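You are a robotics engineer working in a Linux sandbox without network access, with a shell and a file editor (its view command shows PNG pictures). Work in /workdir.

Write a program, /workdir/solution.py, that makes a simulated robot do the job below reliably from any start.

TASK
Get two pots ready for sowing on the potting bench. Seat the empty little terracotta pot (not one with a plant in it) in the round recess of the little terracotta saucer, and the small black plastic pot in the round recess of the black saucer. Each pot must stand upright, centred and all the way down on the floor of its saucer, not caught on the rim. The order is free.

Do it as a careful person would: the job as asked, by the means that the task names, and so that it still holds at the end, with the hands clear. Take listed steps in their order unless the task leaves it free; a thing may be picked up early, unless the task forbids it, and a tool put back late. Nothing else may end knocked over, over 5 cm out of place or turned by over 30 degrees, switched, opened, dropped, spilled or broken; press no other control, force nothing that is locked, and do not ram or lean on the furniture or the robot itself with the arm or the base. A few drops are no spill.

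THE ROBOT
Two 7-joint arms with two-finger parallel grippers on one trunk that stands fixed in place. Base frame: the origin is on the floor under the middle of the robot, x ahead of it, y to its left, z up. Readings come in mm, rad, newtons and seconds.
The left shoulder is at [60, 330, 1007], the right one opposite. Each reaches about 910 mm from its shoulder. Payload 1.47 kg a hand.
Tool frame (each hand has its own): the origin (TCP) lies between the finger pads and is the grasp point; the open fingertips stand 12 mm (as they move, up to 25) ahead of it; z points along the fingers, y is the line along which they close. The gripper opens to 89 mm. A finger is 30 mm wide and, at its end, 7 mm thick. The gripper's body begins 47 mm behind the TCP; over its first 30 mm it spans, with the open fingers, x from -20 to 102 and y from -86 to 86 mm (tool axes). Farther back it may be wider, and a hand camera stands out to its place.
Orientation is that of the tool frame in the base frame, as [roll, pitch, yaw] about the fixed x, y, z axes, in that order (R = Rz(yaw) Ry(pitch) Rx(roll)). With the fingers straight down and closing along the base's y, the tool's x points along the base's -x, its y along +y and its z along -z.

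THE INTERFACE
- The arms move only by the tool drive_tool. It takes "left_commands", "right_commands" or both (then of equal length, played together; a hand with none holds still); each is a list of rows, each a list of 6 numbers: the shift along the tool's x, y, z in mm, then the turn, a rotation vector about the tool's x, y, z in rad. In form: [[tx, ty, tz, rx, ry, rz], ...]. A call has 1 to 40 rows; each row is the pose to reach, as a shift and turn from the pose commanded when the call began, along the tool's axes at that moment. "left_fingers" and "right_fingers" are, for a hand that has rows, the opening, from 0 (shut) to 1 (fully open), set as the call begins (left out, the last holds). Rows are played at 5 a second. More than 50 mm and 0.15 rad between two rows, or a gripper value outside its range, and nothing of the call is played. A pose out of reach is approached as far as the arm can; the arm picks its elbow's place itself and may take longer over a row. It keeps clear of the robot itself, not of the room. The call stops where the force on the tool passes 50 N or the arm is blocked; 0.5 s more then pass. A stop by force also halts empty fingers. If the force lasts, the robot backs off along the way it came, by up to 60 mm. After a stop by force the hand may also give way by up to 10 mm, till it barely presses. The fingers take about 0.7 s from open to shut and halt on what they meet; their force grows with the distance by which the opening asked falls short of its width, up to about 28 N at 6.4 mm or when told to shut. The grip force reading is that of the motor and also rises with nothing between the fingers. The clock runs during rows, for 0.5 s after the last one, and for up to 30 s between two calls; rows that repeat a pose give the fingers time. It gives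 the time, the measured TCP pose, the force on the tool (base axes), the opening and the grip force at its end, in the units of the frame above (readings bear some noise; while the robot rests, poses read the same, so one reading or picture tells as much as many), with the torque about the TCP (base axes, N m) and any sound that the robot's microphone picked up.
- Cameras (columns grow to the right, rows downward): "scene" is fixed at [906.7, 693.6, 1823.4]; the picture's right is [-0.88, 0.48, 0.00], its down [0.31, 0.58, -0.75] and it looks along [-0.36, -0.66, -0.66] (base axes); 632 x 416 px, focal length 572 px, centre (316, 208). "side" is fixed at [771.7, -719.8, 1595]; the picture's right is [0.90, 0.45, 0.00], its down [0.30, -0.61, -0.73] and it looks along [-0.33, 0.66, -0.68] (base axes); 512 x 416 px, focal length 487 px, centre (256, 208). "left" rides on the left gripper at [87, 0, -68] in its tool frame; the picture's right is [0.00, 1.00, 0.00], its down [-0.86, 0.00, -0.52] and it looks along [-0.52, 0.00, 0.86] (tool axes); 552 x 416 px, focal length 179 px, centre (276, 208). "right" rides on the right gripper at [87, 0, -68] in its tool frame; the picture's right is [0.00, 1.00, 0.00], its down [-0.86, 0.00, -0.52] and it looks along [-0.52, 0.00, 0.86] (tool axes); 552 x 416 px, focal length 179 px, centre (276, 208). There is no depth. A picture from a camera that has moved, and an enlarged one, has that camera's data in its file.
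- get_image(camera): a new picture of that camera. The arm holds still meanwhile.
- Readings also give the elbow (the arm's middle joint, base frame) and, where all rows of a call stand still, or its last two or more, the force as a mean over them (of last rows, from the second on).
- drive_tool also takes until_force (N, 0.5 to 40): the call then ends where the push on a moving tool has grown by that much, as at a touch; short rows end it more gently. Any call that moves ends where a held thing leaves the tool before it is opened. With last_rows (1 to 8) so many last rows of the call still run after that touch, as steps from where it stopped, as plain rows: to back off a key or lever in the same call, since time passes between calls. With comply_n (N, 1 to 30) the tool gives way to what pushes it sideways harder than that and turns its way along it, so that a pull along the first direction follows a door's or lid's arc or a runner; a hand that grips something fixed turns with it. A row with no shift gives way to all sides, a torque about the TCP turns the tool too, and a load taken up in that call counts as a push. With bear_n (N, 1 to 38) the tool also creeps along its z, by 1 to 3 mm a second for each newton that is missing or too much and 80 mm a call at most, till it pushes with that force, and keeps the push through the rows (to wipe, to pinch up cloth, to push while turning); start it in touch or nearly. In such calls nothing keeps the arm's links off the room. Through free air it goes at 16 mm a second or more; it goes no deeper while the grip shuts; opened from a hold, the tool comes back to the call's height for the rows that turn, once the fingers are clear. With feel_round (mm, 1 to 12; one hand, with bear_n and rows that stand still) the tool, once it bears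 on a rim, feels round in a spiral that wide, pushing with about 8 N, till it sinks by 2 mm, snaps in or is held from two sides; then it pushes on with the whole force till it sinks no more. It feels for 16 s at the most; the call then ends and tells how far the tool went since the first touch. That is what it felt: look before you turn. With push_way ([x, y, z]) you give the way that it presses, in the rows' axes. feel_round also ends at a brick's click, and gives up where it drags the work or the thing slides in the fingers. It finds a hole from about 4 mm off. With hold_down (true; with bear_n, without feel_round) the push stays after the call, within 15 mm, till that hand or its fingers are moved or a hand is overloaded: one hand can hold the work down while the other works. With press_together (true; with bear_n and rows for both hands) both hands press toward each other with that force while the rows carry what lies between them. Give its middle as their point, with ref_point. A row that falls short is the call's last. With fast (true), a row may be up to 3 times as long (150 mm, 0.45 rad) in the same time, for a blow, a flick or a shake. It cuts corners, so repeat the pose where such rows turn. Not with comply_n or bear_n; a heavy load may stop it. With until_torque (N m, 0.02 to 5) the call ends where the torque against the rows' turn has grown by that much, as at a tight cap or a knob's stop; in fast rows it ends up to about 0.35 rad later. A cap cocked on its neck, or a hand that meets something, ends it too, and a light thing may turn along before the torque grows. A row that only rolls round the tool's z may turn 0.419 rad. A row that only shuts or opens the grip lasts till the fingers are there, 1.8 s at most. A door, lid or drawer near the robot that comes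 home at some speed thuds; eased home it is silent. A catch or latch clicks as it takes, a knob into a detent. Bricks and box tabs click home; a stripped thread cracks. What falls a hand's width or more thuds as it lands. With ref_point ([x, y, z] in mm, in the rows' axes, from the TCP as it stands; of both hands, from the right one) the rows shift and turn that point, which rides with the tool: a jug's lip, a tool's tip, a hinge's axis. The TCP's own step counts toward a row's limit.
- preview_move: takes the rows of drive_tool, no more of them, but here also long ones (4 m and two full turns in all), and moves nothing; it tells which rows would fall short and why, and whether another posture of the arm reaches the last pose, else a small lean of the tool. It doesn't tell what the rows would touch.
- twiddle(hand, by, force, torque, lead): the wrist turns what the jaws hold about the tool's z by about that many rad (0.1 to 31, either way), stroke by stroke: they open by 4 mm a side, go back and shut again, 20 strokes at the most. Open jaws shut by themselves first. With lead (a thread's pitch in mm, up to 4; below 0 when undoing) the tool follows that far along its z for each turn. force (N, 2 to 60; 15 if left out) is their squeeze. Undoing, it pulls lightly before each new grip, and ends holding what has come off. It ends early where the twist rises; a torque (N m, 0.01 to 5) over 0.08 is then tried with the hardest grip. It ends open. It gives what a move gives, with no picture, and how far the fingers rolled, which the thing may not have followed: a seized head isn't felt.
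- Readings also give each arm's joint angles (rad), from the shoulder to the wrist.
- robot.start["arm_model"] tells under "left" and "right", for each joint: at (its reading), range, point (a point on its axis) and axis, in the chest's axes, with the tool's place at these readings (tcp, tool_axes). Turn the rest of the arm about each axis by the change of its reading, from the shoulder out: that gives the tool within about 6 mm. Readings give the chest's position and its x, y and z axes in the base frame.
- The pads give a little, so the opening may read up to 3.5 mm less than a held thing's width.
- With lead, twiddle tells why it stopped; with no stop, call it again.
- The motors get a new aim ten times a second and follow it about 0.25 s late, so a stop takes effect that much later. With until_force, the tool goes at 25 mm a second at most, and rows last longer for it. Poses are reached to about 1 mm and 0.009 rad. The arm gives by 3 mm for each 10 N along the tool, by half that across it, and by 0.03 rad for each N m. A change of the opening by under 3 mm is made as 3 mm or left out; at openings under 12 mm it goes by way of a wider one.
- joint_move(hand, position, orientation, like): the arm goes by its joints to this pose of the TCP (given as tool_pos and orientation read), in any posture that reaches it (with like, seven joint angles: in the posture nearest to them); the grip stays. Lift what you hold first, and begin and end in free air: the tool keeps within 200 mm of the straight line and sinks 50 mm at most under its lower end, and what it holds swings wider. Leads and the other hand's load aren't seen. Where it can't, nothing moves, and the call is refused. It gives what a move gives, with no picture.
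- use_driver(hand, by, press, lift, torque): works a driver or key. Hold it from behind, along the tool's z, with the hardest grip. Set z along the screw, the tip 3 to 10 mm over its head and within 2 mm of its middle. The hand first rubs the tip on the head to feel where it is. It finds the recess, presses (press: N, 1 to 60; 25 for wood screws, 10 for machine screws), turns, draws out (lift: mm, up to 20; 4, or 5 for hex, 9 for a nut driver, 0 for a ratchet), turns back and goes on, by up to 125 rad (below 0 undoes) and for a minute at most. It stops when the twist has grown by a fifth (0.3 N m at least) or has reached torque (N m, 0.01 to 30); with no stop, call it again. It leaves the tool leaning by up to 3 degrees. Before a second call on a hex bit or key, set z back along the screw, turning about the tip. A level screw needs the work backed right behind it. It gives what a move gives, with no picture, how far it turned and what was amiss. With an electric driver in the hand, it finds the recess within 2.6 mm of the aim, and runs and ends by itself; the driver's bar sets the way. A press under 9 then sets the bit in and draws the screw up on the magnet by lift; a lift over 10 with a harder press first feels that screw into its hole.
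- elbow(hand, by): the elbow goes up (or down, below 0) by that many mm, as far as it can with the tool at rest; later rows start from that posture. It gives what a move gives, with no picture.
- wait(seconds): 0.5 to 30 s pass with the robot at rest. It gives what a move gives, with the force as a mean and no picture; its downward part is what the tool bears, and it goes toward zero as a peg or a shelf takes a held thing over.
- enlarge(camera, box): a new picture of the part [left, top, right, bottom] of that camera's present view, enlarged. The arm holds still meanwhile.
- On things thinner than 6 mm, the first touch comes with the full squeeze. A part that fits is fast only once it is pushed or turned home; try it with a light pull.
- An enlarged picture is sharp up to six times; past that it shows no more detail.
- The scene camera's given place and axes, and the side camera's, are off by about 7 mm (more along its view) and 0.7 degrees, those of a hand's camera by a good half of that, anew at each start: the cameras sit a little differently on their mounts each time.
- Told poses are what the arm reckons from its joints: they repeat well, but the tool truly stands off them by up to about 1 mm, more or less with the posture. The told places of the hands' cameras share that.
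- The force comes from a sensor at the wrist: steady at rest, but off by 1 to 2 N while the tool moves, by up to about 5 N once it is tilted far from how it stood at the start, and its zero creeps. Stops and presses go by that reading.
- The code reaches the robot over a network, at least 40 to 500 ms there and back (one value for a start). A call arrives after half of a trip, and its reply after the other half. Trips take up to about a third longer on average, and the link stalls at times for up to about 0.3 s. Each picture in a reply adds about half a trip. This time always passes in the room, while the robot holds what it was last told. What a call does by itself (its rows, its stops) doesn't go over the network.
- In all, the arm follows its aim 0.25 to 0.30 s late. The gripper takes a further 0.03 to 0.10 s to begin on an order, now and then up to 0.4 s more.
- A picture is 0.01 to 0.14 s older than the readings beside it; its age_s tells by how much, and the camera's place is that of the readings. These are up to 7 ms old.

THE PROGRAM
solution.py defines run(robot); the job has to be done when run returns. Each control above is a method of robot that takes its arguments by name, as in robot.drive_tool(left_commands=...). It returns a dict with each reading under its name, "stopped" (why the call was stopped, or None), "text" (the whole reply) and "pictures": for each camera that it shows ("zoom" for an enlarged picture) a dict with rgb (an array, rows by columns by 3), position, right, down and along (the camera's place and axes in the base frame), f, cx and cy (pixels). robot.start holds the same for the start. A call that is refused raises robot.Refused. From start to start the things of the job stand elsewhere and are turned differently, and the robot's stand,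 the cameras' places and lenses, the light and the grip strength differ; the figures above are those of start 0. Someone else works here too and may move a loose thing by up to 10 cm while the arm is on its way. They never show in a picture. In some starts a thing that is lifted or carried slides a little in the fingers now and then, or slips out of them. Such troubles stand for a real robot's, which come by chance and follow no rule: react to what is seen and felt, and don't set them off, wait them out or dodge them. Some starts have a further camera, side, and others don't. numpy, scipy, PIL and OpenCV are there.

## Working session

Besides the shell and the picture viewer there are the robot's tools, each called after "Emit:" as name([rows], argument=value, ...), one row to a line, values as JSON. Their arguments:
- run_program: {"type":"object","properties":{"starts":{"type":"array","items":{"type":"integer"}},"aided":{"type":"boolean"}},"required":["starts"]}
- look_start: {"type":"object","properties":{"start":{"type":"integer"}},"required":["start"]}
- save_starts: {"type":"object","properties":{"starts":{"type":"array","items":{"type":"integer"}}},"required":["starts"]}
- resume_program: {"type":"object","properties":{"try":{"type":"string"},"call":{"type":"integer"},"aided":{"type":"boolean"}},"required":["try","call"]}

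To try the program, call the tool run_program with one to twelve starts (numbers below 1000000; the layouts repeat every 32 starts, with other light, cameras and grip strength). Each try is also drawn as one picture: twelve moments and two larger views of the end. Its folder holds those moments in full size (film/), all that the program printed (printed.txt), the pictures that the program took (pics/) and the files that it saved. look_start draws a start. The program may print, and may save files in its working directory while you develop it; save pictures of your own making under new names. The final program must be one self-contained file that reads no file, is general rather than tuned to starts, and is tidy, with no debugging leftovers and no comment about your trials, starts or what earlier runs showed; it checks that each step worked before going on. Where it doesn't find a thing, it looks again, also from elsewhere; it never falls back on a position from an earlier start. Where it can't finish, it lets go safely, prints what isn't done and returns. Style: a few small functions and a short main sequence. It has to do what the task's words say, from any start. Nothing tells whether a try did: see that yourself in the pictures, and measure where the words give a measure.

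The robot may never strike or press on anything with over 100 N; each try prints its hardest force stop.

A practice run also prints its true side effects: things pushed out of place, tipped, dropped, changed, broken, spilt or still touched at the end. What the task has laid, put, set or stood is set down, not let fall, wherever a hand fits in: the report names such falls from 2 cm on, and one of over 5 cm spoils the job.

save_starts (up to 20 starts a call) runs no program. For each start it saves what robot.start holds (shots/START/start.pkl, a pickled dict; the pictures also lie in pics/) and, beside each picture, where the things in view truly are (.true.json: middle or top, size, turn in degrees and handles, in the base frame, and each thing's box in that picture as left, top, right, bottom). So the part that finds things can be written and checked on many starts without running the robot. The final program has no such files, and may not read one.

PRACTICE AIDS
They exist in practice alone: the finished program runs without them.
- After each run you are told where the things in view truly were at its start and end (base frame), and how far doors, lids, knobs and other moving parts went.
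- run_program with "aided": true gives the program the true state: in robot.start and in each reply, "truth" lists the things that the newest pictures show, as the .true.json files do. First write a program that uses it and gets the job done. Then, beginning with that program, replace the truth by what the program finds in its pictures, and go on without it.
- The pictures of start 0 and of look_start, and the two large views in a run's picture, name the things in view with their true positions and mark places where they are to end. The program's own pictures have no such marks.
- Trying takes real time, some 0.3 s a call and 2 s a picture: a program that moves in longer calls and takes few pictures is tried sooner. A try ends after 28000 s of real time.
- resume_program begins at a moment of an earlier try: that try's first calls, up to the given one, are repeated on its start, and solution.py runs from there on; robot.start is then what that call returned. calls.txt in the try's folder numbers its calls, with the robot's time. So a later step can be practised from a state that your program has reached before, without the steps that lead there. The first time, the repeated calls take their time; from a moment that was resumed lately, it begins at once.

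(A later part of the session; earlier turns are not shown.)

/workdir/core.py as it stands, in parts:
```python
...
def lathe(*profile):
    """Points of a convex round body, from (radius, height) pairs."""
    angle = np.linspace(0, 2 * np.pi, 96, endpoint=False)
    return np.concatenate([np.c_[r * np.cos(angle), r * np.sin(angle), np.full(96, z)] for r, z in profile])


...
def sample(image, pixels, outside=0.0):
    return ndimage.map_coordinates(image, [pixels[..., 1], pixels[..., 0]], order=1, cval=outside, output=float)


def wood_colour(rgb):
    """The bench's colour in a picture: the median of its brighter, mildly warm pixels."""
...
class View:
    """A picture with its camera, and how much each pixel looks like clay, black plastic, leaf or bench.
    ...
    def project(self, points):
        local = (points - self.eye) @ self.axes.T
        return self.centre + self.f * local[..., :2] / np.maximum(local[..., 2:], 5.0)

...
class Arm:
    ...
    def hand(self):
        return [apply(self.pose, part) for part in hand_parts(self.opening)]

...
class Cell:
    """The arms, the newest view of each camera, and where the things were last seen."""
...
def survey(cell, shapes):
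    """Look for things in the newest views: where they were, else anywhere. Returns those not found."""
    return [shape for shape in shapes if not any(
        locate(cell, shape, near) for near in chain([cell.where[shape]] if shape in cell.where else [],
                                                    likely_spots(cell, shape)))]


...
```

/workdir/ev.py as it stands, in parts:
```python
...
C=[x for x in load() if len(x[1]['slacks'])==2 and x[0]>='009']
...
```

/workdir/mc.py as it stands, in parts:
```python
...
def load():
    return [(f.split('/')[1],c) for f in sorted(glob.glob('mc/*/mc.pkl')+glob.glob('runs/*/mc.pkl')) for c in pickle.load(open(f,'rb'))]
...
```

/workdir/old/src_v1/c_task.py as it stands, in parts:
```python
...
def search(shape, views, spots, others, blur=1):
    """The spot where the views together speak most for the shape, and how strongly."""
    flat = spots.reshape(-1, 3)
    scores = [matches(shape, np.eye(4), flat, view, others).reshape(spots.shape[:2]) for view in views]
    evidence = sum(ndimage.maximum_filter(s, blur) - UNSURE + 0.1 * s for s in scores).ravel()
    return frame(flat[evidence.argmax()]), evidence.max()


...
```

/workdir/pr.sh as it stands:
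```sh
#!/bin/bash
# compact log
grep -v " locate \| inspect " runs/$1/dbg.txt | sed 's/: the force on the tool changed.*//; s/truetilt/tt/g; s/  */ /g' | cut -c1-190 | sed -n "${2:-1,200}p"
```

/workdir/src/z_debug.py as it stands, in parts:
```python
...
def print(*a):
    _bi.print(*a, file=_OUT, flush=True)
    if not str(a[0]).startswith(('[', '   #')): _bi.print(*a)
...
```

```bash
cd /workdir && python t_depth.py 016; echo; ./pr.sh 016_start208 | cut -c1-200; echo; grep " locate " runs/016_start208/dbg.txt | cut -c1-200 | head -24
```

```text
black 12
  82 1 before [9.6 9.6 9.6] after [9.6 9.6 9.6] pitch [0. 0. 0.] pinch z [83.5 83.5 83.5] Fz 0.0
  84 4 before [10.1 10.4 10.5] after [10.1 10.4 10.5] pitch [0. 0. 1.] pinch z [85.1 85.6 85.6] Fz 0.2
  86 7 before [ 9.6 10.4 10.4] after [ 9.6 10.4 10.4] pitch [ 0.  1. 17.] pinch z [85.6 86.5 87.4] Fz 0.5
clay 13
  92 2 before [11.5 11.6 11.6] after [11.5 11.6 11.6] pitch [0. 0. 0.] pinch z [93.  96.4 99.8] Fz 0.4
  94 5 before [11.5 11.7 12.5] after [11.5 11.7 12.5] pitch [ 0.  0. 15.] pinch z [93.5 94.4 95.4] Fz 2.3
  96 4 before [11.5 11.6 12.1] after [11.5 11.6 12.1] pitch [0. 2. 2.] pinch z [94.2 94.8 95.4] Fz 2.2
  98 1 before [11.2 11.2 11.2] after [11.2 11.2 11.2] pitch [0. 0. 0.] pinch z [94.2 94.2 94.2] Fz 1.1
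  102 1 before [11.8 11.8 11.8] after [11.5 11.5 11.5] pitch [37. 37. 37.] pinch z [93.5 93.5 93.5] Fz -0.4

[9] make_plan black pot left direct True cost 1.8 posture [601.8 1.7] pitch 0
[13] is_seated black pot False off [158.9 87.1 -3.9]
[15] measure black pot [711.6 20.5 880.5] tilt 0.3 ERR [-0.5 0.3 0.5] tt 0 0.89
[17] measure black pot [711.6 20.2 880.4] tilt 0.5 ERR [-0.5 -0.2 0.4] tt 0 0.95
 #19 46.9 left n4 [670.4, 46.5, 965.8] F[0.1, 0.0, 0.0] op10.0 
[23] measure black pot [711.3 19.8 916.9] tilt 0.9 ERR [-0.5 -0.2 -0.2] tt 1 0.93
[27] measure black pot [552.9 -68.1 913.5] tilt 0.6 ERR [ 0.4 -1.2 -0.5] tt 1 0.94 | black saucer [552.7 -66.5 879.9] tilt 0.0 ERR [-0.3 0.5 -0.1] tt 0 0.99
[31] measure black pot [552.4 -65.8 893.3] tilt 0.4 ERR [ 0.4 -1.2 0.3] tt 1 0.92 | black saucer [552.6 -66.8 879.9] tilt 0.0 ERR [-0.4 0.2 -0.1] tt 0 0.95
 #33 60.0 left n15 [513.0, -38.6, 970.5] F[-0.1, 0.2, 0.2] op10.0 stopped in row 9 (left hand)
[38] measure black pot [551.9 -65.5 884.2] tilt 0.0 ERR [-1.1 0.5 0.2] tt 0 0.94 | black saucer [552.3 -65.8 879.9] tilt 0.0 ERR [-0.7 1.2 -0.1] tt 0 0.99
[38] is_seated black pot True off [-0.3 0.4 0.2]
[38] make_plan clay pot right direct True cost 1.3 posture [519.5 -1.6] pitch 0
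Looking again: the clay pot or its saucer is out of reach
[53] measure black pot [555. -62.9 884.1] tilt 0.1 ERR [2.1 3.1 0.1] tt 0 0.97 | black saucer [555.4 -64. 880. ] tilt 0.0 ERR [2.4 3. 0. ] tt 0 1.00
[53] is_seated black pot True off [-0.4 1.1 0.1]
[53] make_plan clay pot right direct True cost 0.9 posture [520.8 1.6] pitch 0
[57] is_seated clay pot False off [-193.1 465.9 -5.9]
[59] measure clay pot [518.8 130.8 880.2] tilt 0.1 ERR [0.9 0.7 0.7] tt 0 0.95
[61] measure clay pot [518.9 130.7 880. ] tilt 0.2 ERR [1. 0.5 0.5] tt 0 0.98
 #63 114.7 right n4 [487.2, 89.9, 975.1] F[-0.4, 0.2, 0.9] op12.0 
[67] measure clay pot [517.4 127.8 913.7] tilt 2.1 ERR [1.9 0.8 0.2] tt 2 0.97
[71] measure clay pot [ 713.3 -335.2 912.8] tilt 1.2 ERR [ 1. -0.2 -0.7] tt 0 1.00 | clay saucer [ 711.8 -337.7 880. ] tilt 0.0 ERR [ 0.8 0.3 -0. ] tt 0 0.99
[75] measure clay pot [ 712. -337.3 895.3] tilt 0.6 ERR [ 1.8 -0.7 -0.2] tt 1 1.00 | clay saucer [ 711.7 -337.6 880. ] tilt 0.0 ERR [ 0.7 0.4 -0. ] tt 0 0.97
 #77 130.4 right n15 [661.6, -344.0, 982.0] F[0.0, -0.1, -1.4] op11.6 stopped in row 9 (right hand)
[82] measure clay pot [ 710.8 -337. 886. ] tilt 0.2 ERR [0.8 1.2 0.5] tt 0 1.00 | clay saucer [ 711.7 -337.4 880.1] tilt 0.0 ERR [0.7 0.6 0.1] tt 0 0.99
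[82] is_seated clay pot True off [-1. 0.5 0. ]
[92] measure clay pot [ 712.2 -333.7 886. ] tilt 0.2 ERR [2.2 4.5 0.5] tt 0 1.00 | clay saucer [ 713.2 -334.3 880. ] tilt 0.0 ERR [2.2 3.7 0. ] tt 0 1.00
[92] is_seated clay pot True off [-1. 0.5 0. ]
[94] measure black pot [555.5 -62.6 884.1] tilt 0.0 ERR [2.5 3.4 0.1] tt 0 0.97 | black saucer [555.7 -64. 880. ] tilt 0.0 ERR [2.7 3. 0. ] tt 0 0.99
[94] is_seated black pot True off [-0.2 1.3 0.1]
The clay pot is seated in the clay saucer.
The black pot is seated in the black saucer.

[0] locate clay pot near [520 126] -> [520.1 130.8 879.9] tilt 0.1 ERR [2.1 0.8 0.4] truetilt 0 [0.83, 0.92, 0.89, 0.95]
[0] locate black pot near [712  12] -> [716.7  20.1 879.8] tilt 0.0 ERR [ 4.7  0.1 -0.2] truetilt 0 [0.65, 0.97, 0.96, 0.97]
[0] locate clay saucer near [ 712 -354] -> None [0.95, 0.0, 1.0, nan]
[0] locate clay saucer near [ 946 -702] -> None [0.64, nan, 0.44, nan]
[0] locate clay saucer near [550 138] -> None [0.0, nan, nan, nan]
[0] locate black saucer near [556 -72] -> [553.9 -65.9 880. ] tilt 0.0 ERR [ 0.9  1.1 -0. ] truetilt 0 [0.82, 1.0, nan, 1.0]
[9] locate clay saucer near [ 706 -348] -> [ 711.6 -335.1  880. ] tilt 0.0 ERR [0.6 2.9 0. ] truetilt 0 [0.97, 0.6, nan, 1.0]
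[13] locate black pot near [716  20] -> [711.3  20.3 880.1] tilt 0.0 ERR [-0.7  0.3  0.1] truetilt 0 [0.86, 0.97, 0.84]
[13] locate clay pot near [520 130] -> [516.5 130.6 880.1] tilt 0.1 ERR [-1.4  0.5  0.6] truetilt 0 [0.96, 0.9, 0.94]
[13] locate clay saucer near [ 711 -335] -> None [0.97, 0.0, nan]
[13] locate clay saucer near [ 712 -354] -> None [0.97, 0.0, nan]
[13] locate clay saucer near [496 156] -> None [0.0, nan, nan]
[13] locate clay saucer near [ 946 -774] -> None [0.46, nan, nan]
[13] locate black saucer near [553 -65] -> [552.4 -66.7 880. ] tilt 0.0 ERR [-0.6  0.3 -0. ] truetilt 0 [nan, 1.0, 0.96]
[45] locate clay pot near [516 130] -> [517.7 131.7 880. ] tilt 0.0 ERR [-0.3  1.7  0.5] truetilt 0 [0.89, 0.0, 0.94]
[45] locate black pot near [551 -65] -> [554.1 -73.9 884. ] tilt 0.0 ERR [ 1.1 -7.9  0. ] truetilt 0 [0.71, 0.94, 0.38]
[45] locate clay saucer near [ 711 -335] -> None [0.95, 0.0, nan]
[45] locate clay saucer near [ 718 -354] -> None [0.97, 0.0, nan]
[45] locate clay saucer near [ 952 -702] -> [ 952.6 -698.6  880. ] tilt 0.0 ERR [ 241.6 -360.6   -0. ] truetilt 0 [0.67, nan, nan]
[45] locate black saucer near [552 -65] -> [553.5 -65.6 880. ] tilt 0.0 ERR [0.5 1.4 0. ] truetilt 0 [1.0, 0.93, 1.0]
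[53] locate clay pot near [517 131] -> [523.3 125.6 879.9] tilt 0.1 ERR [ 5.4 -4.5  0.4] truetilt 0 [0.82, 0.91, 0.86, 0.9]
[53] locate clay saucer near [ 952 -698] -> None [0.64, nan, 0.0, 0.36]
[53] locate clay saucer near [ 712 -342] -> [ 712.2 -335.   880. ] tilt 0.0 ERR [1.2 3.  0. ] truetilt 0 [0.66, 0.63, 0.97, 1.0]
[57] locate clay pot near [523 125] -> [519.1 130.9 880.1] tilt 0.0 ERR [1.1 0.9 0.6] truetilt 0 [0.9, 0.0, 0.98]
```

```bash
cd /workdir && for r in 206 210; do echo == $r; grep -B6 -A5 "Looking again" runs/016_start$r/dbg.txt | cut -c1-200; done
```

```text
== 206
[35] locate clay pot near [579 129] -> [580.5 130.4 879.7] tilt 0.1 ERR [-1.5 -1.4  0.2] truetilt 0 [0.94, 0.9, 0.95]
[35] locate black pot near [ 542 -194] -> [ 542. -194.  884.] tilt 0.0 ERR [-2. -1. -0.] truetilt 0 [0.92, 0.89, nan]
[35] locate clay saucer near [ 533 -440] -> [ 531.3 -441.2  880. ] tilt 0.0 ERR [-2.7  0.8 -0. ] truetilt 0 [0.98, 0.95, nan]
[35] locate black saucer near [ 542 -195] -> [ 541.5 -193.6  880. ] tilt 0.0 ERR [-2.5  0.4 -0. ] truetilt 0 [1.0, 0.98, nan]
[35] is_seated clay pot False off [ 49.2 571.6  -6.3]
[37] measure clay pot [580.5 130.4 879.7] tilt 0.1 ERR [-58.5 -36.4   0.2] truetilt 0 0.09
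Looking again: the clay pot is not in front of the fingers
[47] measure black pot [ 544.7 -192.4  884.1] tilt 0.2 ERR [0.9 0.7 0.1] truetilt 0 0.94 | black saucer [ 544.7 -192.7  879.9] tilt 0.0 ERR [ 0.7  1.3 -0.1] truetilt 0 0.99
[47] is_seated black pot True off [0.  0.3 0.1]
[47] locate clay pot near [580 130] -> None [0.0, 0.0, 0.0, 0.79]
[47] locate clay pot near [640 162] -> [644.4 162.2 880. ] tilt 0.0 ERR [ 5.4 -4.9  0.5] truetilt 0 [0.94, 0.93, 0.78, 0.79]
[47] locate clay saucer near [ 531 -441] -> [ 529.5 -442.3  879.9] tilt 0.0 ERR [-4.4 -0.2 -0.1] truetilt 0 [0.99, 0.97, 1.0, 0.97]
== 210
[6] locate clay pot near [583 -79] -> [580.1 -78.9 879.7] tilt 0.1 ERR [-0.8 -0.9  0.2] truetilt 0 [0.89, 0.97, 0.95]
[6] locate black pot near [ 759 -250] -> [ 755.  -244.8  880. ] tilt 0.0 ERR [-2.   3.2 -0. ] truetilt 0 [0.87, 0.94, nan]
[6] locate clay saucer near [ 539 -418] -> [ 536.  -416.1  880. ] tilt 0.0 ERR [-3.   0.9 -0. ] truetilt 0 [0.93, 1.0, 1.0]
[6] locate black saucer near [ 736 -102] -> [ 732.3 -101.6  879.9] tilt 0.0 ERR [-3.7 -1.6 -0.1] truetilt 0 [0.99, 1.0, 0.98]
[6] is_seated clay pot False off [ 44.  337.2  -6.3]
[8] measure clay pot [580.1 -78.9 879.7] tilt 0.1 ERR [52.2 56.1  0.2] truetilt 0 0.05
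Looking again: the clay pot is not in front of the fingers
[16] locate clay pot near [580 -78] -> None [0.0, 0.0, 0.0, 0.93]
[16] locate clay pot near [ 526 -138] -> [ 532.  -132.9  880. ] tilt 0.0 ERR [4.  2.1 0.5] truetilt 0 [0.88, 0.96, 0.97, 0.93]
[16] locate black pot near [ 755 -244] -> [ 755.  -244.8  880. ] tilt 0.0 ERR [-2.   3.2 -0. ] truetilt 0 [0.88, 0.93, 0.87, nan]
[16] locate clay saucer near [ 536 -416] -> [ 540.1 -417.1  880. ] tilt 0.0 ERR [ 1.1 -0.1  0. ] truetilt 0 [0.9, 0.96, 0.96, 0.94]
[16] locate black saucer near [ 732 -101] -> [742.1 -97.7 880. ] tilt 0.0 ERR [ 6.1  2.3 -0. ] truetilt 0 [0.99, 1.0, 1.0, 1.0]
```

```bash
cd /workdir && cat > t_208.py <<'E'
import pickle,numpy as np,cv2,sys
from PIL import Image
import core as C
L=pickle.load(open('runs/016_start208/log.pkl','rb'))
ims=[]
def pics(upto):
    P={}
    for n,k,r in L[:upto+1]:
        P.update(r.get('pictures') or {})
    return P
for upto in (0,45):
    P=pics(upto); row=[]
    for cam in ('scene','side'):
        v=C.View(P[cam]); im=P[cam]['rgb'].copy()
        im=cv2.resize(im,None,fx=1.3,fy=1.3)
        for pos,col in (([711,-338,880],(0,255,0)),([952,-699,880],(255,0,255))):
            p=v.project(np.array(pos,float)); cv2.circle(im,tuple((p*1.3).astype(int)),40,col,1)
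        row.append(im)
    ims.append(np.hstack(row))
Image.fromarray(np.vstack(ims)).save('v/a.png')
E
python t_208.py
```

```text
(no output)
```

View /workdir/v/a.png

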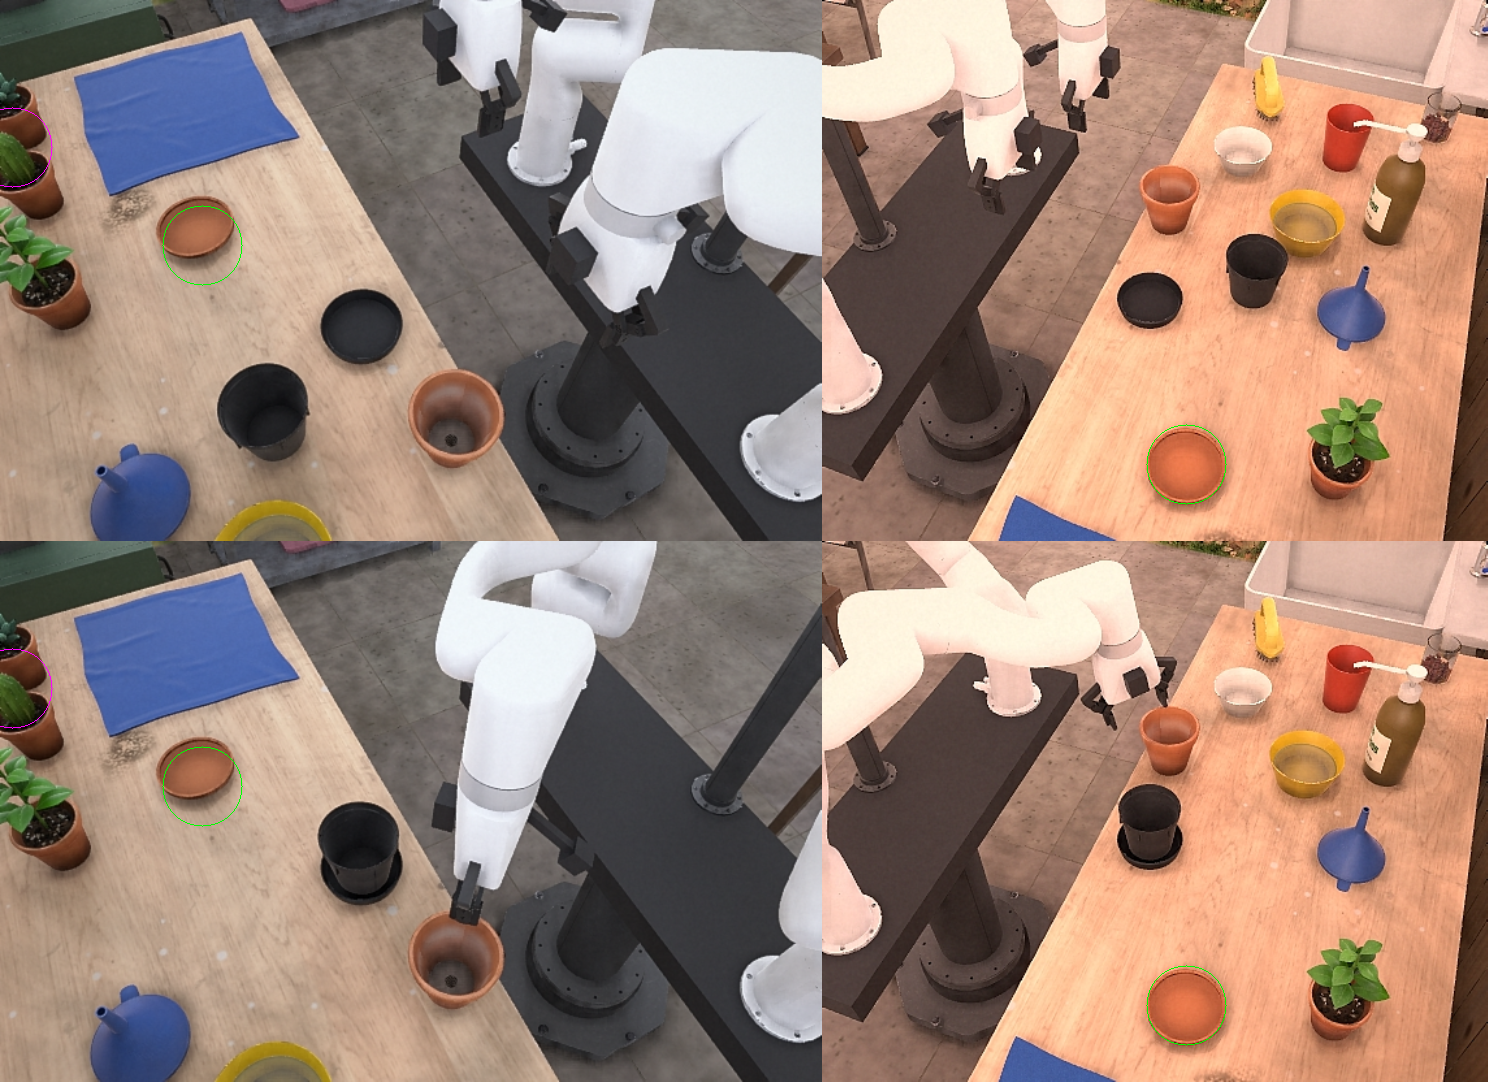

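```bash
cd /workdir && cat > t_208b.py <<'E'
import pickle,numpy as np,cv2,sys
from PIL import Image
import core as C
L=pickle.load(open('runs/016_start208/log.pkl','rb'))
P=L[0][2]['pictures']['side']; v=C.View(P)
rgb=C.ndimage.gaussian_filter(P['rgb'].astype(np.float32),(0.6,0.6,0))+10
print('wood',C.wood_colour(rgb))
for name,pos in (('saucer',[711,-338,886]),('bench',[640,-338,880]),('bench2',[711,-200,880]),('bench3',[560,-450,880]),('pot',[518,90,930])):
    p=v.project(np.array(pos,float)).round().astype(int); c=v.colours[:,p[1],p[0]]
    print(name,rgb[p[1],p[0]].round(),c.round(2),np.log(c[0]/c[1]).round(2),np.log(c[1]/c[2]).round(2))
g=lambda m:np.dstack([(m*255).astype(np.uint8)]*3)
Image.fromarray(np.hstack([P['rgb'],g(v.like['clay']),g(v.bare)])).save('v/a.png')
E
python t_208b.py; cat ev.py
```

```text
wood [263.9199  210.48042 176.44046]
saucer [251. 134.  89.] [0.95 0.64 0.51] 0.4 0.23
bench [262. 195. 154.] [0.99 0.93 0.87] 0.07 0.06
bench2 [254. 181. 143.] [0.96 0.86 0.81] 0.11 0.06
bench3 [265. 224. 179.] [1.   1.06 1.02] -0.06 0.05
pot [203. 102.  66.] [0.77 0.48 0.37] 0.46 0.26
from mc import *
import collections
C=[x for x in load() if len(x[1]['slacks'])==2 and x[0]>='009']
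def scene(p): return p['rgb'].shape[1]==632
def job(a):
    k,keep=a; run,c=C[k]
    G,V,oth=setup(c,keep=keep)
    pot,sau=list(G); held=G[pot][1][2]>.01
    G[sau]=(standing(G[sau][0]),G[sau][1])
    r=fit(G,V,oth); a,b=err(c,pot,r[pot][0]),err(c,sau,r[sau][0])
    return np.r_[a-b,held,r[pot][1],r[sau][1],pot is CLAY_POT,np.degrees(tilt_of(r[pot][0]))-c['truth'][pot.name][1]]
if __name__=='__main__':
  with Pool(2) as P:
    for name,ks,keep in (('both',[k for k in range(len(C)) if len(C[k][1]['views'])>2 and C[k][0][:3]!='010'],None),('scene',list(range(len(C))),scene)):
        R=np.array(P.map(job,[(k,keep) for k in ks])); d=norm(R[:,:2],axis=1); h=R[:,3]>0; cl=R[:,6]>0
        print(name,len(ks),' '.join(f"{n} rms {np.sqrt(np.mean(d[m]**2)):.2f} max {d[m].max():.1f} sh {np.nanmean(R[m,4]):.3f} {np.nanmean(R[m,5]):.3f} tilt {np.sqrt(np.mean(R[m,7]**2)):.1f} |" for n,m in(('heldC',h&cl),('heldB',h&~cl),('seatC',~h&cl),('seatB',~h&~cl))))
        if len(sys.argv)>1:
            cnt=collections.Counter()
            for k,r in zip(ks,R):
                if norm(r[:2])>2.8 or min(r[4:6])<.75:
                    cnt[C[k][0]]+=1
                    if cnt[C[k][0]]<4: print('   ',C[k][0],C[k][1]['n'],r.round(2).tolist())
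            print(dict(cnt))
```

View /workdir/v/a.png

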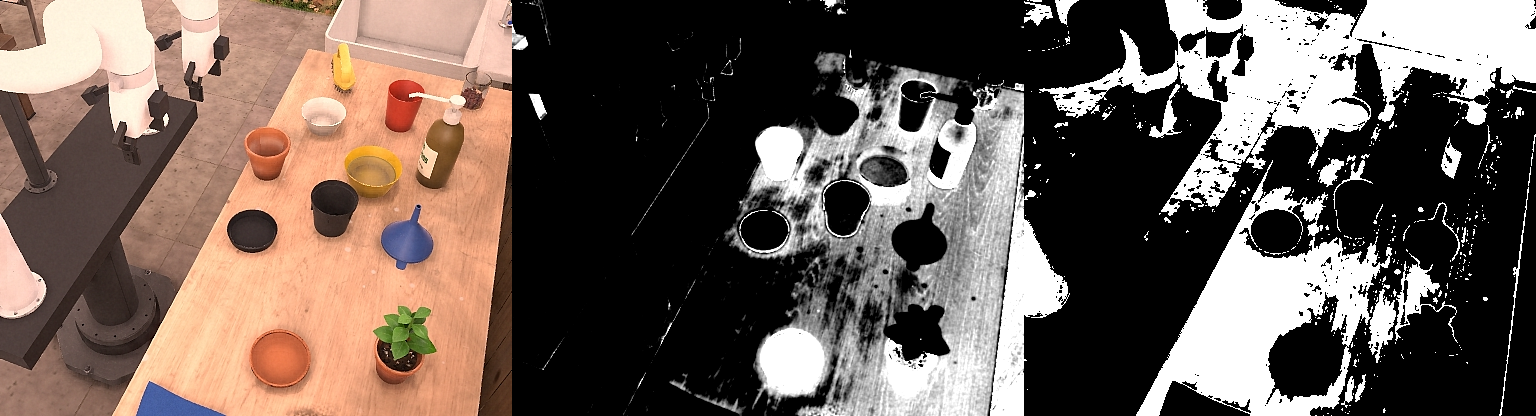

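```bash
cd /workdir && ls shots | tr '\n' ' '; echo; ls runs | wc -l; cat data.py | head -40; cat t_like.py | head -40
```

```text
0 1 10 11 12 13 14 15 16 17 18 19 2 20 21 3 4 5 6 7 8 9 
114
import pickle,json,glob,numpy as np
def load(i):
    s=pickle.load(open(f'/workdir/shots/{i}/start.pkl','rb'))
    T={}
    for f in glob.glob(f'/workdir/shots/{i}/pics/*.true.json'):
        for t in json.load(open(f))['things']:
            if 'top' in t: T[t['name']]=np.array(t['top'][:2]+[880.])
            elif t['name']=='little clay pot': T['clay pot']=np.array(t['centre'][:2]+[880.])
            elif t['name']=='small plastic plant pot': T['black pot']=np.array(t['centre'][:2]+[880.])
    return s,T
from mc import *
ims=[]
for a in sys.argv[1:]:
    run,n,k=a.split(':')
    for c in pickle.load(open(f'runs/{run}/mc.pkl','rb')):
        if c['n']==int(n):
            G,V,oth=setup(c); v=V[int(k)]
            r,g,b=v.colours
            P=np.clip(v.project(np.concatenate([p for s in G for p in s.at(G[s][0])])),0,v.hand.shape[::-1]); m=(P.min(0)+P.max(0))/2; z=400/((P.max(0)-P.min(0)).max()+40)
            M=np.array([[z,0,200-z*m[0]],[0,z,200-z*m[1]]]); rs=lambda im: cv2.warpAffine(im,M,(400,400))
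            gr=lambda a: np.dstack([np.clip(a*255,0,255).astype(np.uint8)]*3)
            light=v.colours.max(0)
            ims+=[rs((255*(v.rgb[:,:,::-1]/255)**.6).astype(np.uint8)),rs(gr(v.tone['black'])),rs(gr(light*1.5)),rs(gr(np.log(r/b)/.8+.7))]
cv2.imwrite('v/a.png',mont(ims,4))
```

```bash
cd /workdir && cat > mkwood.py <<'E'
import pickle,glob,numpy as np,os
import data
D=[];seen=set()
def truth(r,T):
    for t in r.get('truth') or []:
        if 'top' in t and t['name'] in('clay saucer','black saucer'): T[t['name']]=np.array(t['top'][:2]+[880.])
        elif t['name']=='little clay pot': T['clay pot']=np.array(t['centre'][:2]+[880.])
        elif t['name']=='small plastic plant pot': T['black pot']=np.array(t['centre'][:2]+[880.])
for i in range(22):
    s,T=data.load(i); D.append((i,s,T)); seen.add(i)
for f in sorted(glob.glob('runs/*/log.pkl')):
    n=int(f.split('start')[1].split('/')[0])
    if n in seen: continue
    L=pickle.load(open(f,'rb')); s=L[0][2]; T={}; truth(s,T)
    if len(T)<4: 
        for _,_,r in L[1:]:
            U={}; truth(r,U)
            for k in U:
                if 'saucer' in k: T.setdefault(k,U[k])
    seen.add(n); D.append((n,{k:v for k,v in s.items()},T))
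pickle.dump(D,open('starts.pkl','wb')); print(len(D),[n for n,s,T in D if len(T)<4])
E
python mkwood.py
cat > t_wood.py <<'E'
import pickle,numpy as np,sys
import core as C
D=pickle.load(open('starts.pkl','rb')); R=[]
for n,s,T in D:
    for cam in ('scene','side','left','right'):
        p=s['pictures'][cam]; v=C.View(p); pos=T.get('clay saucer')
        if pos is None: continue
        ring=v.project(pos+C.lathe((85,0),(100,0))); disc=v.project(pos+C.lathe((15,10),(30,10)))
        sz=np.array(v.hand.shape[::-1])
        if not np.all((disc>0)&(disc<sz)): continue
        red=np.log(v.colours[0]/v.colours[1]); m=lambda im,px:np.nanmedian(C.sample(im,px,np.nan))
        R.append((m(v.like['clay'],ring),m(v.like['clay'],disc),m(red,ring),m(red,disc),np.nanmean(C.sample(v.bare*1.,ring,np.nan)),m(v.colours[1],ring),m(p['rgb'][...,0]*1.,ring),n,cam))
for cam in ('scene','side','left','right'):
    A=np.array([r[:8] for r in R if r[8]==cam]); print(cam,len(A))
    for k,name in ((2,'red ring'),(3,'red disc'),(4,'bare ring'),(5,'g ring'),(6,'R ring')): print('  ',name,np.nanpercentile(A[:,k],[0,2,10,50,90,98,100]).round(2))
    for r in A:
        if r[0]>0.15 or (r[1]<0.8 and cam in('scene','side')): print('     ',r.round(2).tolist())
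E
python t_wood.py
```

```text
92 []
scene 92
   red ring [-0.1  -0.05 -0.04 -0.01  0.01  0.04  0.05]
   red disc [-0.11  0.26  0.28  0.29  0.32  0.34  0.38]
   bare ring [0.23 0.52 0.71 0.91 1.   1.   1.  ]
   g ring [0.87 0.89 0.96 1.03 1.08 1.11 1.12]
   R ring [161.34 171.56 193.69 228.81 252.43 254.15 254.72]
      [0.0, 0.0, 0.04, -0.11, 0.51, 0.87, 161.34, 139.0]
side 92
   red ring [-0.2  -0.09 -0.04 -0.01  0.01  0.03  0.06]
   red disc [0.13 0.28 0.29 0.29 0.32 0.35 0.4 ]
   bare ring [0.   0.62 0.71 0.95 1.   1.   1.  ]
   g ring [0.93 0.94 0.97 1.03 1.09 1.15 1.39]
   R ring [171.64 187.38 202.81 228.65 253.44 254.38 254.82]
left 53
   red ring [-0.12 -0.1  -0.09 -0.05 -0.01  0.02  0.03]
   red disc [-0.01  0.09  0.25  0.29  0.32  0.34  0.36]
   bare ring [0.39 0.51 0.59 0.83 0.97 1.   1.  ]
   g ring [0.57 0.77 0.99 1.07 1.14 1.18 1.19]
   R ring [173.41 199.26 224.94 244.98 254.46 254.63 254.91]
right 92
   red ring [-0.16 -0.14 -0.12 -0.06 -0.01  0.02  0.05]
   red disc [-0.04 -0.03  0.17  0.27  0.31  0.33  0.33]
   bare ring [0.22 0.31 0.49 0.75 0.97 1.   1.  ]
   g ring [0.65 0.77 0.98 1.11 1.19 1.21 1.22]
   R ring [166.   198.85 220.5  248.84 254.48 254.89 254.96]
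```

```bash
cd /workdir && cat > t_wood2.py <<'E'
import pickle,numpy as np,sys
import core as C
from scipy import ndimage
D=pickle.load(open('starts.pkl','rb'))
def old(rgb): return OLD(rgb)
OLD=C.wood_colour
def mk(lo=0.72,gb=1.04,pct=60,unclip=0,bl=0.6):
    def f(rgb):
        pixels = rgb[::4, ::4].reshape(-1, 3)
        r, g, b = pixels.T
        warm = pixels[(r >= g) & (g > gb * b) & (g > lo * r) & (b > bl * g)]
        warm = warm if len(warm) > 50 else pixels
        top=warm[warm[:, 1] >= np.percentile(warm[:, 1], pct)]
        r, g, b = np.median(top, axis=0)
        if unclip==1:
            u=warm[(warm[:,0]<258)&(warm[:,1]>0.75*g)]
            if len(u)>50: r=g*np.median(u[:,0]/u[:,1])
        if unclip==2:
            u=warm[(warm[:,1]>0.8*g)]
            r=g*np.percentile(u[:,0]/u[:,1],60)
        if unclip==3:
            u=warm[(warm[:,1]>0.8*g)]
            r=g*np.percentile(u[:,0]/u[:,1],50)
        return np.array([max(r, 1.1 * g), g, b])
    return f
V={'old':OLD,'lo.66':mk(lo=.66),'u1':mk(unclip=1),'u1lo':mk(unclip=1,lo=.66),'u2':mk(unclip=2),'u2lo':mk(unclip=2,lo=.66),'u3lo':mk(unclip=3,lo=.66)}
items=[]
for n,s,T in D:
    for cam in ('scene','side','left','right'):
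        p=s['pictures'][cam]; v=C.View(p); pos=T.get('clay saucer')
        rgb=ndimage.gaussian_filter(p["rgb"].astype(np.float32), (0.6, 0.6, 0)) + 10
        ring=v.project(pos+C.lathe((80,0),(95,0))); disc=v.project(pos+C.lathe((15,10),(30,10)))
        sz=np.array(v.hand.shape[::-1])
        if not np.all((ring>0)&(ring<sz-1)): continue
        at=lambda px:rgb[px[:,1].round().astype(int),px[:,0].round().astype(int)]
        items.append((n,cam,rgb,at(ring),at(disc)))
for name,f in V.items():
    R=[]
    for n,cam,rgb,ring,disc in items:
        w=f(rgb); a,b=ring/w,disc/w
        red=np.log(a[:,0]/a[:,1]); yel=np.log(a[:,1]/a[:,2])
        R.append((np.percentile(red,70),np.median(np.log(b[:,0]/b[:,1])),np.mean((a[:,1]>.68)&(abs(red+.02)<.12)&(abs(yel)<.12)),n,cam in('scene','side')))
    R=np.array(R); q=lambda x:np.percentile(x,[0,2,10,50,90,98,100]).round(2)
    for fx in (1,0):
        m=R[:,4]==fx; print(f'{name:6}',fx,'ring70',q(R[m,0]),'disc',q(R[m,1]),'bare',q(R[m,2])[:4], R[m&(R[:,3]==208),0].round(2))
E
python t_wood2.py
```

```text
old    1 ring70 [-0.19 -0.04 -0.01  0.01  0.02  0.06  0.09] disc [-0.11  0.27  0.28  0.29  0.32  0.34  0.4 ] bare [0.   0.53 0.7  0.9 ] [0.01 0.09]
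old    0 ring70 [-0.13 -0.12 -0.07 -0.01  0.03  0.07  0.09] disc [-0.04 -0.03  0.18  0.28  0.32  0.33  0.36] bare [0.22 0.37 0.5  0.77] [ 0.01 -0.  ]
lo.66  1 ring70 [-0.19 -0.04 -0.01  0.01  0.02  0.06  0.06] disc [-0.11  0.27  0.28  0.29  0.32  0.34  0.37] bare [0.   0.53 0.7  0.9 ] [0.01 0.06]
lo.66  0 ring70 [-0.14 -0.12 -0.07 -0.02  0.03  0.07  0.09] disc [-0.04 -0.03  0.18  0.28  0.32  0.33  0.36] bare [0.22 0.29 0.5  0.77] [ 0.01 -0.  ]
u1     1 ring70 [-0.17 -0.07 -0.01  0.01  0.02  0.03  0.11] disc [-0.07  0.26  0.28  0.29  0.31  0.33  0.42] bare [0.02 0.53 0.7  0.9 ] [0.01 0.11]
u1     0 ring70 [-0.11 -0.09 -0.07 -0.    0.05  0.07  0.09] disc [-0.04 -0.01  0.18  0.29  0.33  0.35  0.36] bare [0.38 0.44 0.51 0.78] [0.04 0.01]
u1lo   1 ring70 [-0.17 -0.07 -0.01  0.01  0.02  0.03  0.11] disc [-0.07  0.27  0.28  0.29  0.31  0.33  0.33] bare [0.02 0.53 0.7  0.9 ] [ 0.01 -0.  ]
u1lo   0 ring70 [-0.11 -0.09 -0.07 -0.    0.05  0.07  0.09] disc [-0.04 -0.01  0.18  0.29  0.33  0.35  0.36] bare [0.38 0.44 0.51 0.77] [0.04 0.01]
u2     1 ring70 [-0.17 -0.05 -0.01 -0.    0.01  0.02  0.1 ] disc [-0.14  0.27  0.28  0.29  0.3   0.33  0.4 ] bare [0.02 0.53 0.7  0.9 ] [0.  0.1]
u2     0 ring70 [-0.1  -0.09 -0.06 -0.    0.05  0.07  0.09] disc [-0.04 -0.02  0.18  0.29  0.33  0.34  0.37] bare [0.39 0.44 0.52 0.78] [0.02 0.01]
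u2lo   1 ring70 [-0.17 -0.06 -0.01 -0.    0.01  0.02  0.04] disc [-0.14  0.27  0.28  0.29  0.3   0.33  0.36] bare [0.02 0.53 0.7  0.9 ] [0.   0.02]
u2lo   0 ring70 [-0.1  -0.09 -0.06 -0.    0.05  0.07  0.09] disc [-0.04 -0.02  0.18  0.29  0.33  0.34  0.37] bare [0.39 0.44 0.52 0.78] [0.02 0.01]
u3lo   1 ring70 [-0.17 -0.05 -0.01  0.01  0.02  0.04  0.11] disc [-0.07  0.27  0.29  0.29  0.31  0.33  0.38] bare [0.02 0.53 0.7  0.9 ] [0.01 0.07]
u3lo   0 ring70 [-0.09 -0.09 -0.05  0.01  0.05  0.08  0.1 ] disc [-0.03  0.    0.19  0.3   0.34  0.35  0.38] bare [0.38 0.44 0.51 0.78] [0.04 0.03]
```

```bash
cd /workdir && cat > t_loc.py <<'E'
import glob,re,numpy as np,collections
T=collections.defaultdict(list);F=[];N=[]
for f in sorted(glob.glob('runs/*/dbg.txt')):
    run=f.split('/')[1]
    if run<'009': continue
    for l in open(f):
        m=re.match(r'\[(\d+)\] locate (\w+ \w+) near \[(.*?)\] -> (.*) (\[[^\[]*\])$',l.strip())
        if not m: continue
        sh=np.array(eval(m[5].replace('nan','np.nan')),float)
        if m[4]=='None':
            if np.nanmax(np.r_[sh,0])>=.6: N.append((run,m[1],m[2],m[3],sh))
            continue
        e=re.search(r'ERR \[(.*?)\]',m[4])
        if not e: continue
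        d=np.linalg.norm(np.array(e[1].split(),float)[:2])
        if d>25: F.append((run,m[1],m[2],m[3],round(d),sh))
        else: T[m[2]].append((np.nanmax(sh),run,m[1],sh))
for k,v in T.items():
    print(k,len(v),np.percentile([x[0] for x in v],[0,1,2,5,10,50]).round(2))
    for x in sorted(v,key=lambda x:x[0])[:4]: print('    ',x[1:])
print('false accepted'); [print('  ',x) for x in F]
print('refused',len(N)); [print('  ',x) for x in N]
E
python t_loc.py
```

```text
clay pot 373 [0.78 0.83 0.85 0.88 0.91 0.96]
     ('010_start34', '8', array([ nan, 0.78]))
     ('015_start168', '31', array([0.78,  nan]))
     ('016_start193', '39', array([0.78,  nan,  nan]))
     ('015_start168', '0', array([0.82,  nan,  nan]))
black pot 385 [0.74 0.85 0.86 0.88 0.91 0.95]
     ('011_start2002', '0', array([0.74,  nan, 0.72]))
     ('011_start2002', '44', array([0.75, 0.82]))
     ('010_start40', '140', array([0.83, 0.76,  nan]))
     ('011_start2002', '17', array([0.84,  nan]))
clay saucer 374 [0.66 0.74 0.77 0.84 0.89 1.  ]
     ('010_start40', '383', array([0.66,  nan]))
     ('010_start40', '166', array([0.67,  nan]))
     ('010_start40', '241', array([0.7, nan]))
     ('013_start106', '61', array([0.74,  nan, 0.74]))
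black saucer 411 [0.66 0.69 0.72 0.89 0.99 1.  ]
     ('010_start36', '179', array([0.66,  nan,  nan]))
     ('010_start36', '227', array([0.67,  nan,  nan]))
     ('010_start36', '247', array([0.67,  nan,  nan]))
     ('010_start36', '165', array([0.68,  nan,  nan]))
false accepted
   ('010_start18', '13', 'black pot', ' 756 -246', 28, array([0.97, 0.85,  nan]))
   ('010_start36', '214', 'black saucer', ' 814 -120', 64, array([0.97,  nan,  nan]))
   ('011_start40', '4', 'clay pot', ' 568 -390', 492, array([0.78,  nan]))
   ('013_start103', '5', 'clay pot', ' 766 -366', 485, array([0.49, 0.88,  nan]))
   ('013_start106', '77', 'clay pot', ' 546 -339', 31, array([0.76, 0.2 ,  nan]))
   ('013_start106', '81', 'clay pot', ' 572 -356', 29, array([0.75,  nan,  nan]))
   ('016_start208', '45', 'clay saucer', ' 952 -702', 434, array([0.67,  nan,  nan]))
refused 83
   ('010_start13', '5', 'clay pot', '545 605', array([0.95, 0.  ]))
   ('010_start13', '5', 'clay pot', '545 605', array([0.95, 0.  ]))
   ('010_start16', '64', 'black saucer', '554 -70', array([0.63,  nan]))
   ('010_start16', '64', 'black saucer', '556 -60', array([0.63,  nan]))
   ('010_start16', '70', 'black saucer', '554 -70', array([0.61,  nan,  nan]))
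   ('010_start36', '175', 'black saucer', '826 -68', array([0.62,  nan,  nan]))
   ('010_start36', '175', 'black saucer', '832 -66', array([0.62,  nan,  nan]))
   ('010_start39', '31', 'clay pot', ' 744 -361', array([0.89, 0.15]))
   ('010_start39', '31', 'clay pot', ' 748 -348', array([0.74, 0.18]))
   ('010_start40', '58', 'clay saucer', ' 525 -377', array([0.63,  nan]))
   ('010_start40', '58', 'clay saucer', ' 526 -378', array([0.63,  nan]))
   ('010_start51', '52', 'black pot', '538 -61', array([0.98, 0.05]))
   ('010_start51', '52', 'black pot', '550 -48', array([0.98, 0.08]))
   ('011_start301', '29', 'clay pot', '593 352', array([0.91, 0.18]))
   ('011_start301', '29', 'clay pot', '610 330', array([0.91, 0.11]))
   ('011_start40', '7', 'clay pot', ' 571 -392', array([0.71, 0.  ]))
   ('011_start40', '7', 'clay pot', ' 571 -392', array([0.71, 0.  ]))
   ('011_start51', '28', 'black pot', '536 -62', array([0.96, 0.07]))
   ('011_start51', '28', 'black pot', '550 -48', array([0.96, 0.07]))
   ('012_start67', '107', 'clay pot', ' 672 -315', array([ nan, 0.87, 0.12]))
   ('012_start67', '107', 'clay pot', ' 682 -312', array([ nan, 0.87, 0.14]))
   ('012_start74', '91', 'clay pot', ' 547 -340', array([ nan, 0.94, 0.2 ]))
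   ('012_start74', '91', 'clay pot', ' 574 -336', array([ nan, 0.94, 0.31]))
   ('012_start74', '91', 'clay pot', ' 526 -354', array([ nan, 0.94, 0.28]))
   ('012_start75', '32', 'clay pot', ' 627 -330', array([0.  , 0.93, 0.  , 0.14]))
   ('012_start75', '37', 'clay pot', ' 627 -330', array([0.  , 0.88,  nan, 0.  ]))
   ('012_start75', '37', 'clay pot', ' 646 -354', array([0.  , 0.89,  nan, 0.  ]))
   ('012_start75', '43', 'clay pot', ' 627 -330', array([0.  , 0.81, 0.  , 0.  ]))
   ('012_start75', '49', 'clay pot', ' 627 -330', array([0.  , 0.88,  nan, 0.  ]))
   ('012_start75', '49', 'clay pot', ' 646 -366', array([0. , 0.9, nan, 0. ]))
   ('012_start75', '55', 'clay pot', ' 627 -330', array([0.  , 0.83, 0.  , 0.  ]))
   ('012_start75', '59', 'clay pot', ' 634 -366', array([ nan, 0.92, 0.11]))
   ('012_start75', '99', 'clay pot', ' 640 -366', array([0. , 0.9, nan, 0. ]))
   ('012_start75', '111', 'clay pot', ' 640 -366', array([0.  , 0.88,  nan, 0.  ]))
   ('012_start75', '129', 'clay pot', ' 640 -366', array([0.  , 0.88,  nan, 0.  ]))
   ('012_start75', '141', 'clay pot', ' 640 -366', array([0.  , 0.88,  nan, 0.  ]))
   ('012_start75', '159', 'clay pot', ' 640 -366', array([0.  , 0.88,  nan, 0.  ]))
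   ('012_start75', '171', 'clay pot', ' 646 -366', array([0.  , 0.88,  nan, 0.  ]))
   ('012_start75', '189', 'clay pot', ' 640 -366', array([0.  , 0.88,  nan, 0.  ]))
   ('012_start75', '201', 'clay pot', ' 646 -366', array([0.  , 0.88,  nan, 0.  ]))
   ('012_start75', '219', 'clay pot', ' 640 -366', array([0.  , 0.86,  nan, 0.  ]))
   ('012_start75', '231', 'clay pot', ' 646 -366', array([0.  , 0.86,  nan, 0.  ]))
   ('012_start75', '249', 'clay pot', ' 640 -366', array([0.  , 0.88,  nan, 0.  ]))
   ('012_start75', '261', 'clay pot', ' 640 -366', array([0.  , 0.87,  nan, 0.  ]))
   ('012_start75', '279', 'clay pot', ' 640 -366', array([0.  , 0.88,  nan, 0.  ]))
   ('012_start75', '291', 'clay pot', ' 640 -366', array([0.  , 0.88,  nan, 0.  ]))
   ('012_start75', '309', 'clay pot', ' 640 -366', array([0.  , 0.87,  nan, 0.  ]))
   ('012_start75', '321', 'clay pot', ' 640 -366', array([0.  , 0.88,  nan, 0.  ]))
   ('013_start103', '9', 'clay pot', ' 764 -373', array([0.48, 0.83, 0.  ]))
   ('013_start103', '9', 'clay pot', ' 764 -373', array([0.48, 0.83, 0.  ]))
   ('013_start73', '50', 'black pot', '598 -26', array([ nan, 0.95, 0.36]))
   ('013_start73', '50', 'black pot', '598 -26', array([ nan, 0.95, 0.36]))
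   ('013_start73', '50', 'black pot', '622 -36', array([ nan, 0.95, 0.35]))
   ('013_start78', '93', 'black pot', ' 466 -366', array([0.9 , 0.  , 0.84, 0.89]))
   ('013_start78', '98', 'black pot', ' 466 -360', array([0.88, 0.  ,  nan, 0.88]))
   ('013_start78', '104', 'black pot', ' 466 -360', array([0.88, 0.  , 0.83, 0.96]))
   ('013_start78', '110', 'black pot', ' 466 -360', array([0.92, 0.  ,  nan, 0.88]))
   ('013_start78', '116', 'black pot', ' 460 -366', array([0.9 , 0.  , 0.85, 0.8 ]))
   ('013_start78', '154', 'black pot', ' 467 -365', array([0.92, 0.  , 0.84, 0.84]))
   ('013_start78', '154', 'black pot', ' 466 -366', array([0.92, 0.  , 0.84, 0.85]))
   ('013_start78', '159', 'black pot', ' 467 -365', array([0.91, 0.  ,  nan, 0.85]))
   ('013_start78', '159', 'black pot', ' 466 -366', array([0.91, 0.  ,  nan, 0.85]))
   ('013_start78', '165', 'black pot', ' 467 -365', array([0.91, 0.  , 0.84, 0.97]))
   ('013_start78', '165', 'black pot', ' 466 -366', array([0.91, 0.  , 0.84, 0.98]))
   ('013_start78', '171', 'black pot', ' 467 -365', array([0.91, 0.  ,  nan, 0.88]))
   ('013_start78', '171', 'black pot', ' 466 -366', array([0.91, 0.  ,  nan, 0.88]))
   ('013_start78', '177', 'black pot', ' 467 -365', array([0.91, 0.  , 0.86, 0.75]))
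   ('013_start78', '177', 'black pot', ' 466 -366', array([0.91, 0.  , 0.86, 0.75]))
   ('014_start137', '29', 'black pot', '732 -75', array([0.  , 0.  , 0.  , 0.86]))
   ('015_start172', '28', 'clay pot', ' 551 -374', array([0.98, 0.25]))
   ('015_start172', '28', 'clay pot', ' 568 -360', array([0.99, 0.25]))
   ('016_start206', '47', 'clay pot', '580 130', array([0.  , 0.  , 0.  , 0.79]))
   ('016_start208', '0', 'clay saucer', ' 712 -354', array([0.95, 0.  , 1.  ,  nan]))
   ('016_start208', '0', 'clay saucer', ' 946 -702', array([0.64,  nan, 0.44,  nan]))
   ('016_start208', '13', 'clay saucer', ' 711 -335', array([0.97, 0.  ,  nan]))
   ('016_start208', '13', 'clay saucer', ' 712 -354', array([0.97, 0.  ,  nan]))
   ('016_start208', '45', 'clay saucer', ' 711 -335', array([0.95, 0.  ,  nan]))
   ('016_start208', '45', 'clay saucer', ' 718 -354', array([0.97, 0.  ,  nan]))
   ('016_start208', '53', 'clay saucer', ' 952 -698', array([0.64,  nan, 0.  , 0.36]))
   ('016_start208', '57', 'clay saucer', ' 712 -335', array([0.96, 0.  ,  nan]))
   ('016_start208', '57', 'clay saucer', ' 718 -354', array([0.97, 0.  ,  nan]))
   ('016_start208', '57', 'clay saucer', ' 952 -702', array([0.6, nan, nan]))
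   ('016_start210', '16', 'clay pot', '580 -78', array([0.  , 0.  , 0.  , 0.93]))
```

```bash
cd /workdir && cat > t_all.py <<'E'
# survey on all recorded start pictures, with and without side
import pickle,numpy as np,sys
from multiprocessing import Pool
import core as C
D=pickle.load(open('starts.pkl','rb'))
class R:
    def __init__(s,st): s.start=st
def job(a):
    k,side=a; n,s,T=D[k]; s=dict(s)
    if not side: s['pictures']={c:p for c,p in s['pictures'].items() if c!='side'}
    cell=C.Cell(R(s)); miss=C.survey(cell,C.THINGS)
    bad=[(sh.name,round(C.norm(p[:2,3]-T[sh.name][:2]))) for sh,p in cell.where.items() if C.norm(p[:2,3]-T[sh.name][:2])>20]
    return n,[m.name for m in miss],bad,round(float(np.arctan2(cell.inward[1],cell.inward[0])),1),round(float(cell.edge),-1)
if __name__=='__main__':
    import collections
    with Pool(2) as P:
        for side in (1,0):
            r=P.map(job,[(k,side) for k in range(len(D))])
            print('side',side,[x[:3] for x in r if x[1] or x[2]]); print(dict(collections.Counter(x[3:] for x in r)))
E
nproc; (time python t_all.py) 2>&1 | grep -v "^$\|user\|sys"; (time python ev.py) 2>&1 | grep -v "^$\|user\|sys"
```

```text
2
side 1 [(5003, [], [('black saucer', 25)]), (208, ['clay saucer'], [])]
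{(0.0, 460.0): 64, (0.8, 460.0): 7, (-0.0, 470.0): 12, (0.0, 520.0): 1, (0.0, 450.0): 5, (-0.0, 500.0): 2, (0.0, 510.0): 1}
side 0 [(5003, [], [('black saucer', 25)])]
{(0.0, 460.0): 61, (0.8, 460.0): 7, (-0.0, 470.0): 12, (0.0, 510.0): 2, (0.0, 450.0): 7, (-0.0, 500.0): 2, (0.0, 440.0): 1}
real	2m24.683s
both 595 heldC rms 14.92 max 110.7 sh 0.999 0.972 tilt 0.5 | heldB rms 12.50 max 107.5 sh 0.938 0.973 tilt 0.6 | seatC rms 1.28 max 9.8 sh 0.997 0.992 tilt 0.1 | seatB rms 0.69 max 2.2 sh 0.935 0.988 tilt 0.1 |
scene 976 heldC rms 11.74 max 110.3 sh 0.992 0.973 tilt 0.5 | heldB rms 8.92 max 106.4 sh 0.928 0.969 tilt 0.7 | seatC rms 1.31 max 9.8 sh 0.992 0.983 tilt 0.1 | seatB rms 0.88 max 3.3 sh 0.922 0.970 tilt 0.1 |
real	2m28.122s
```

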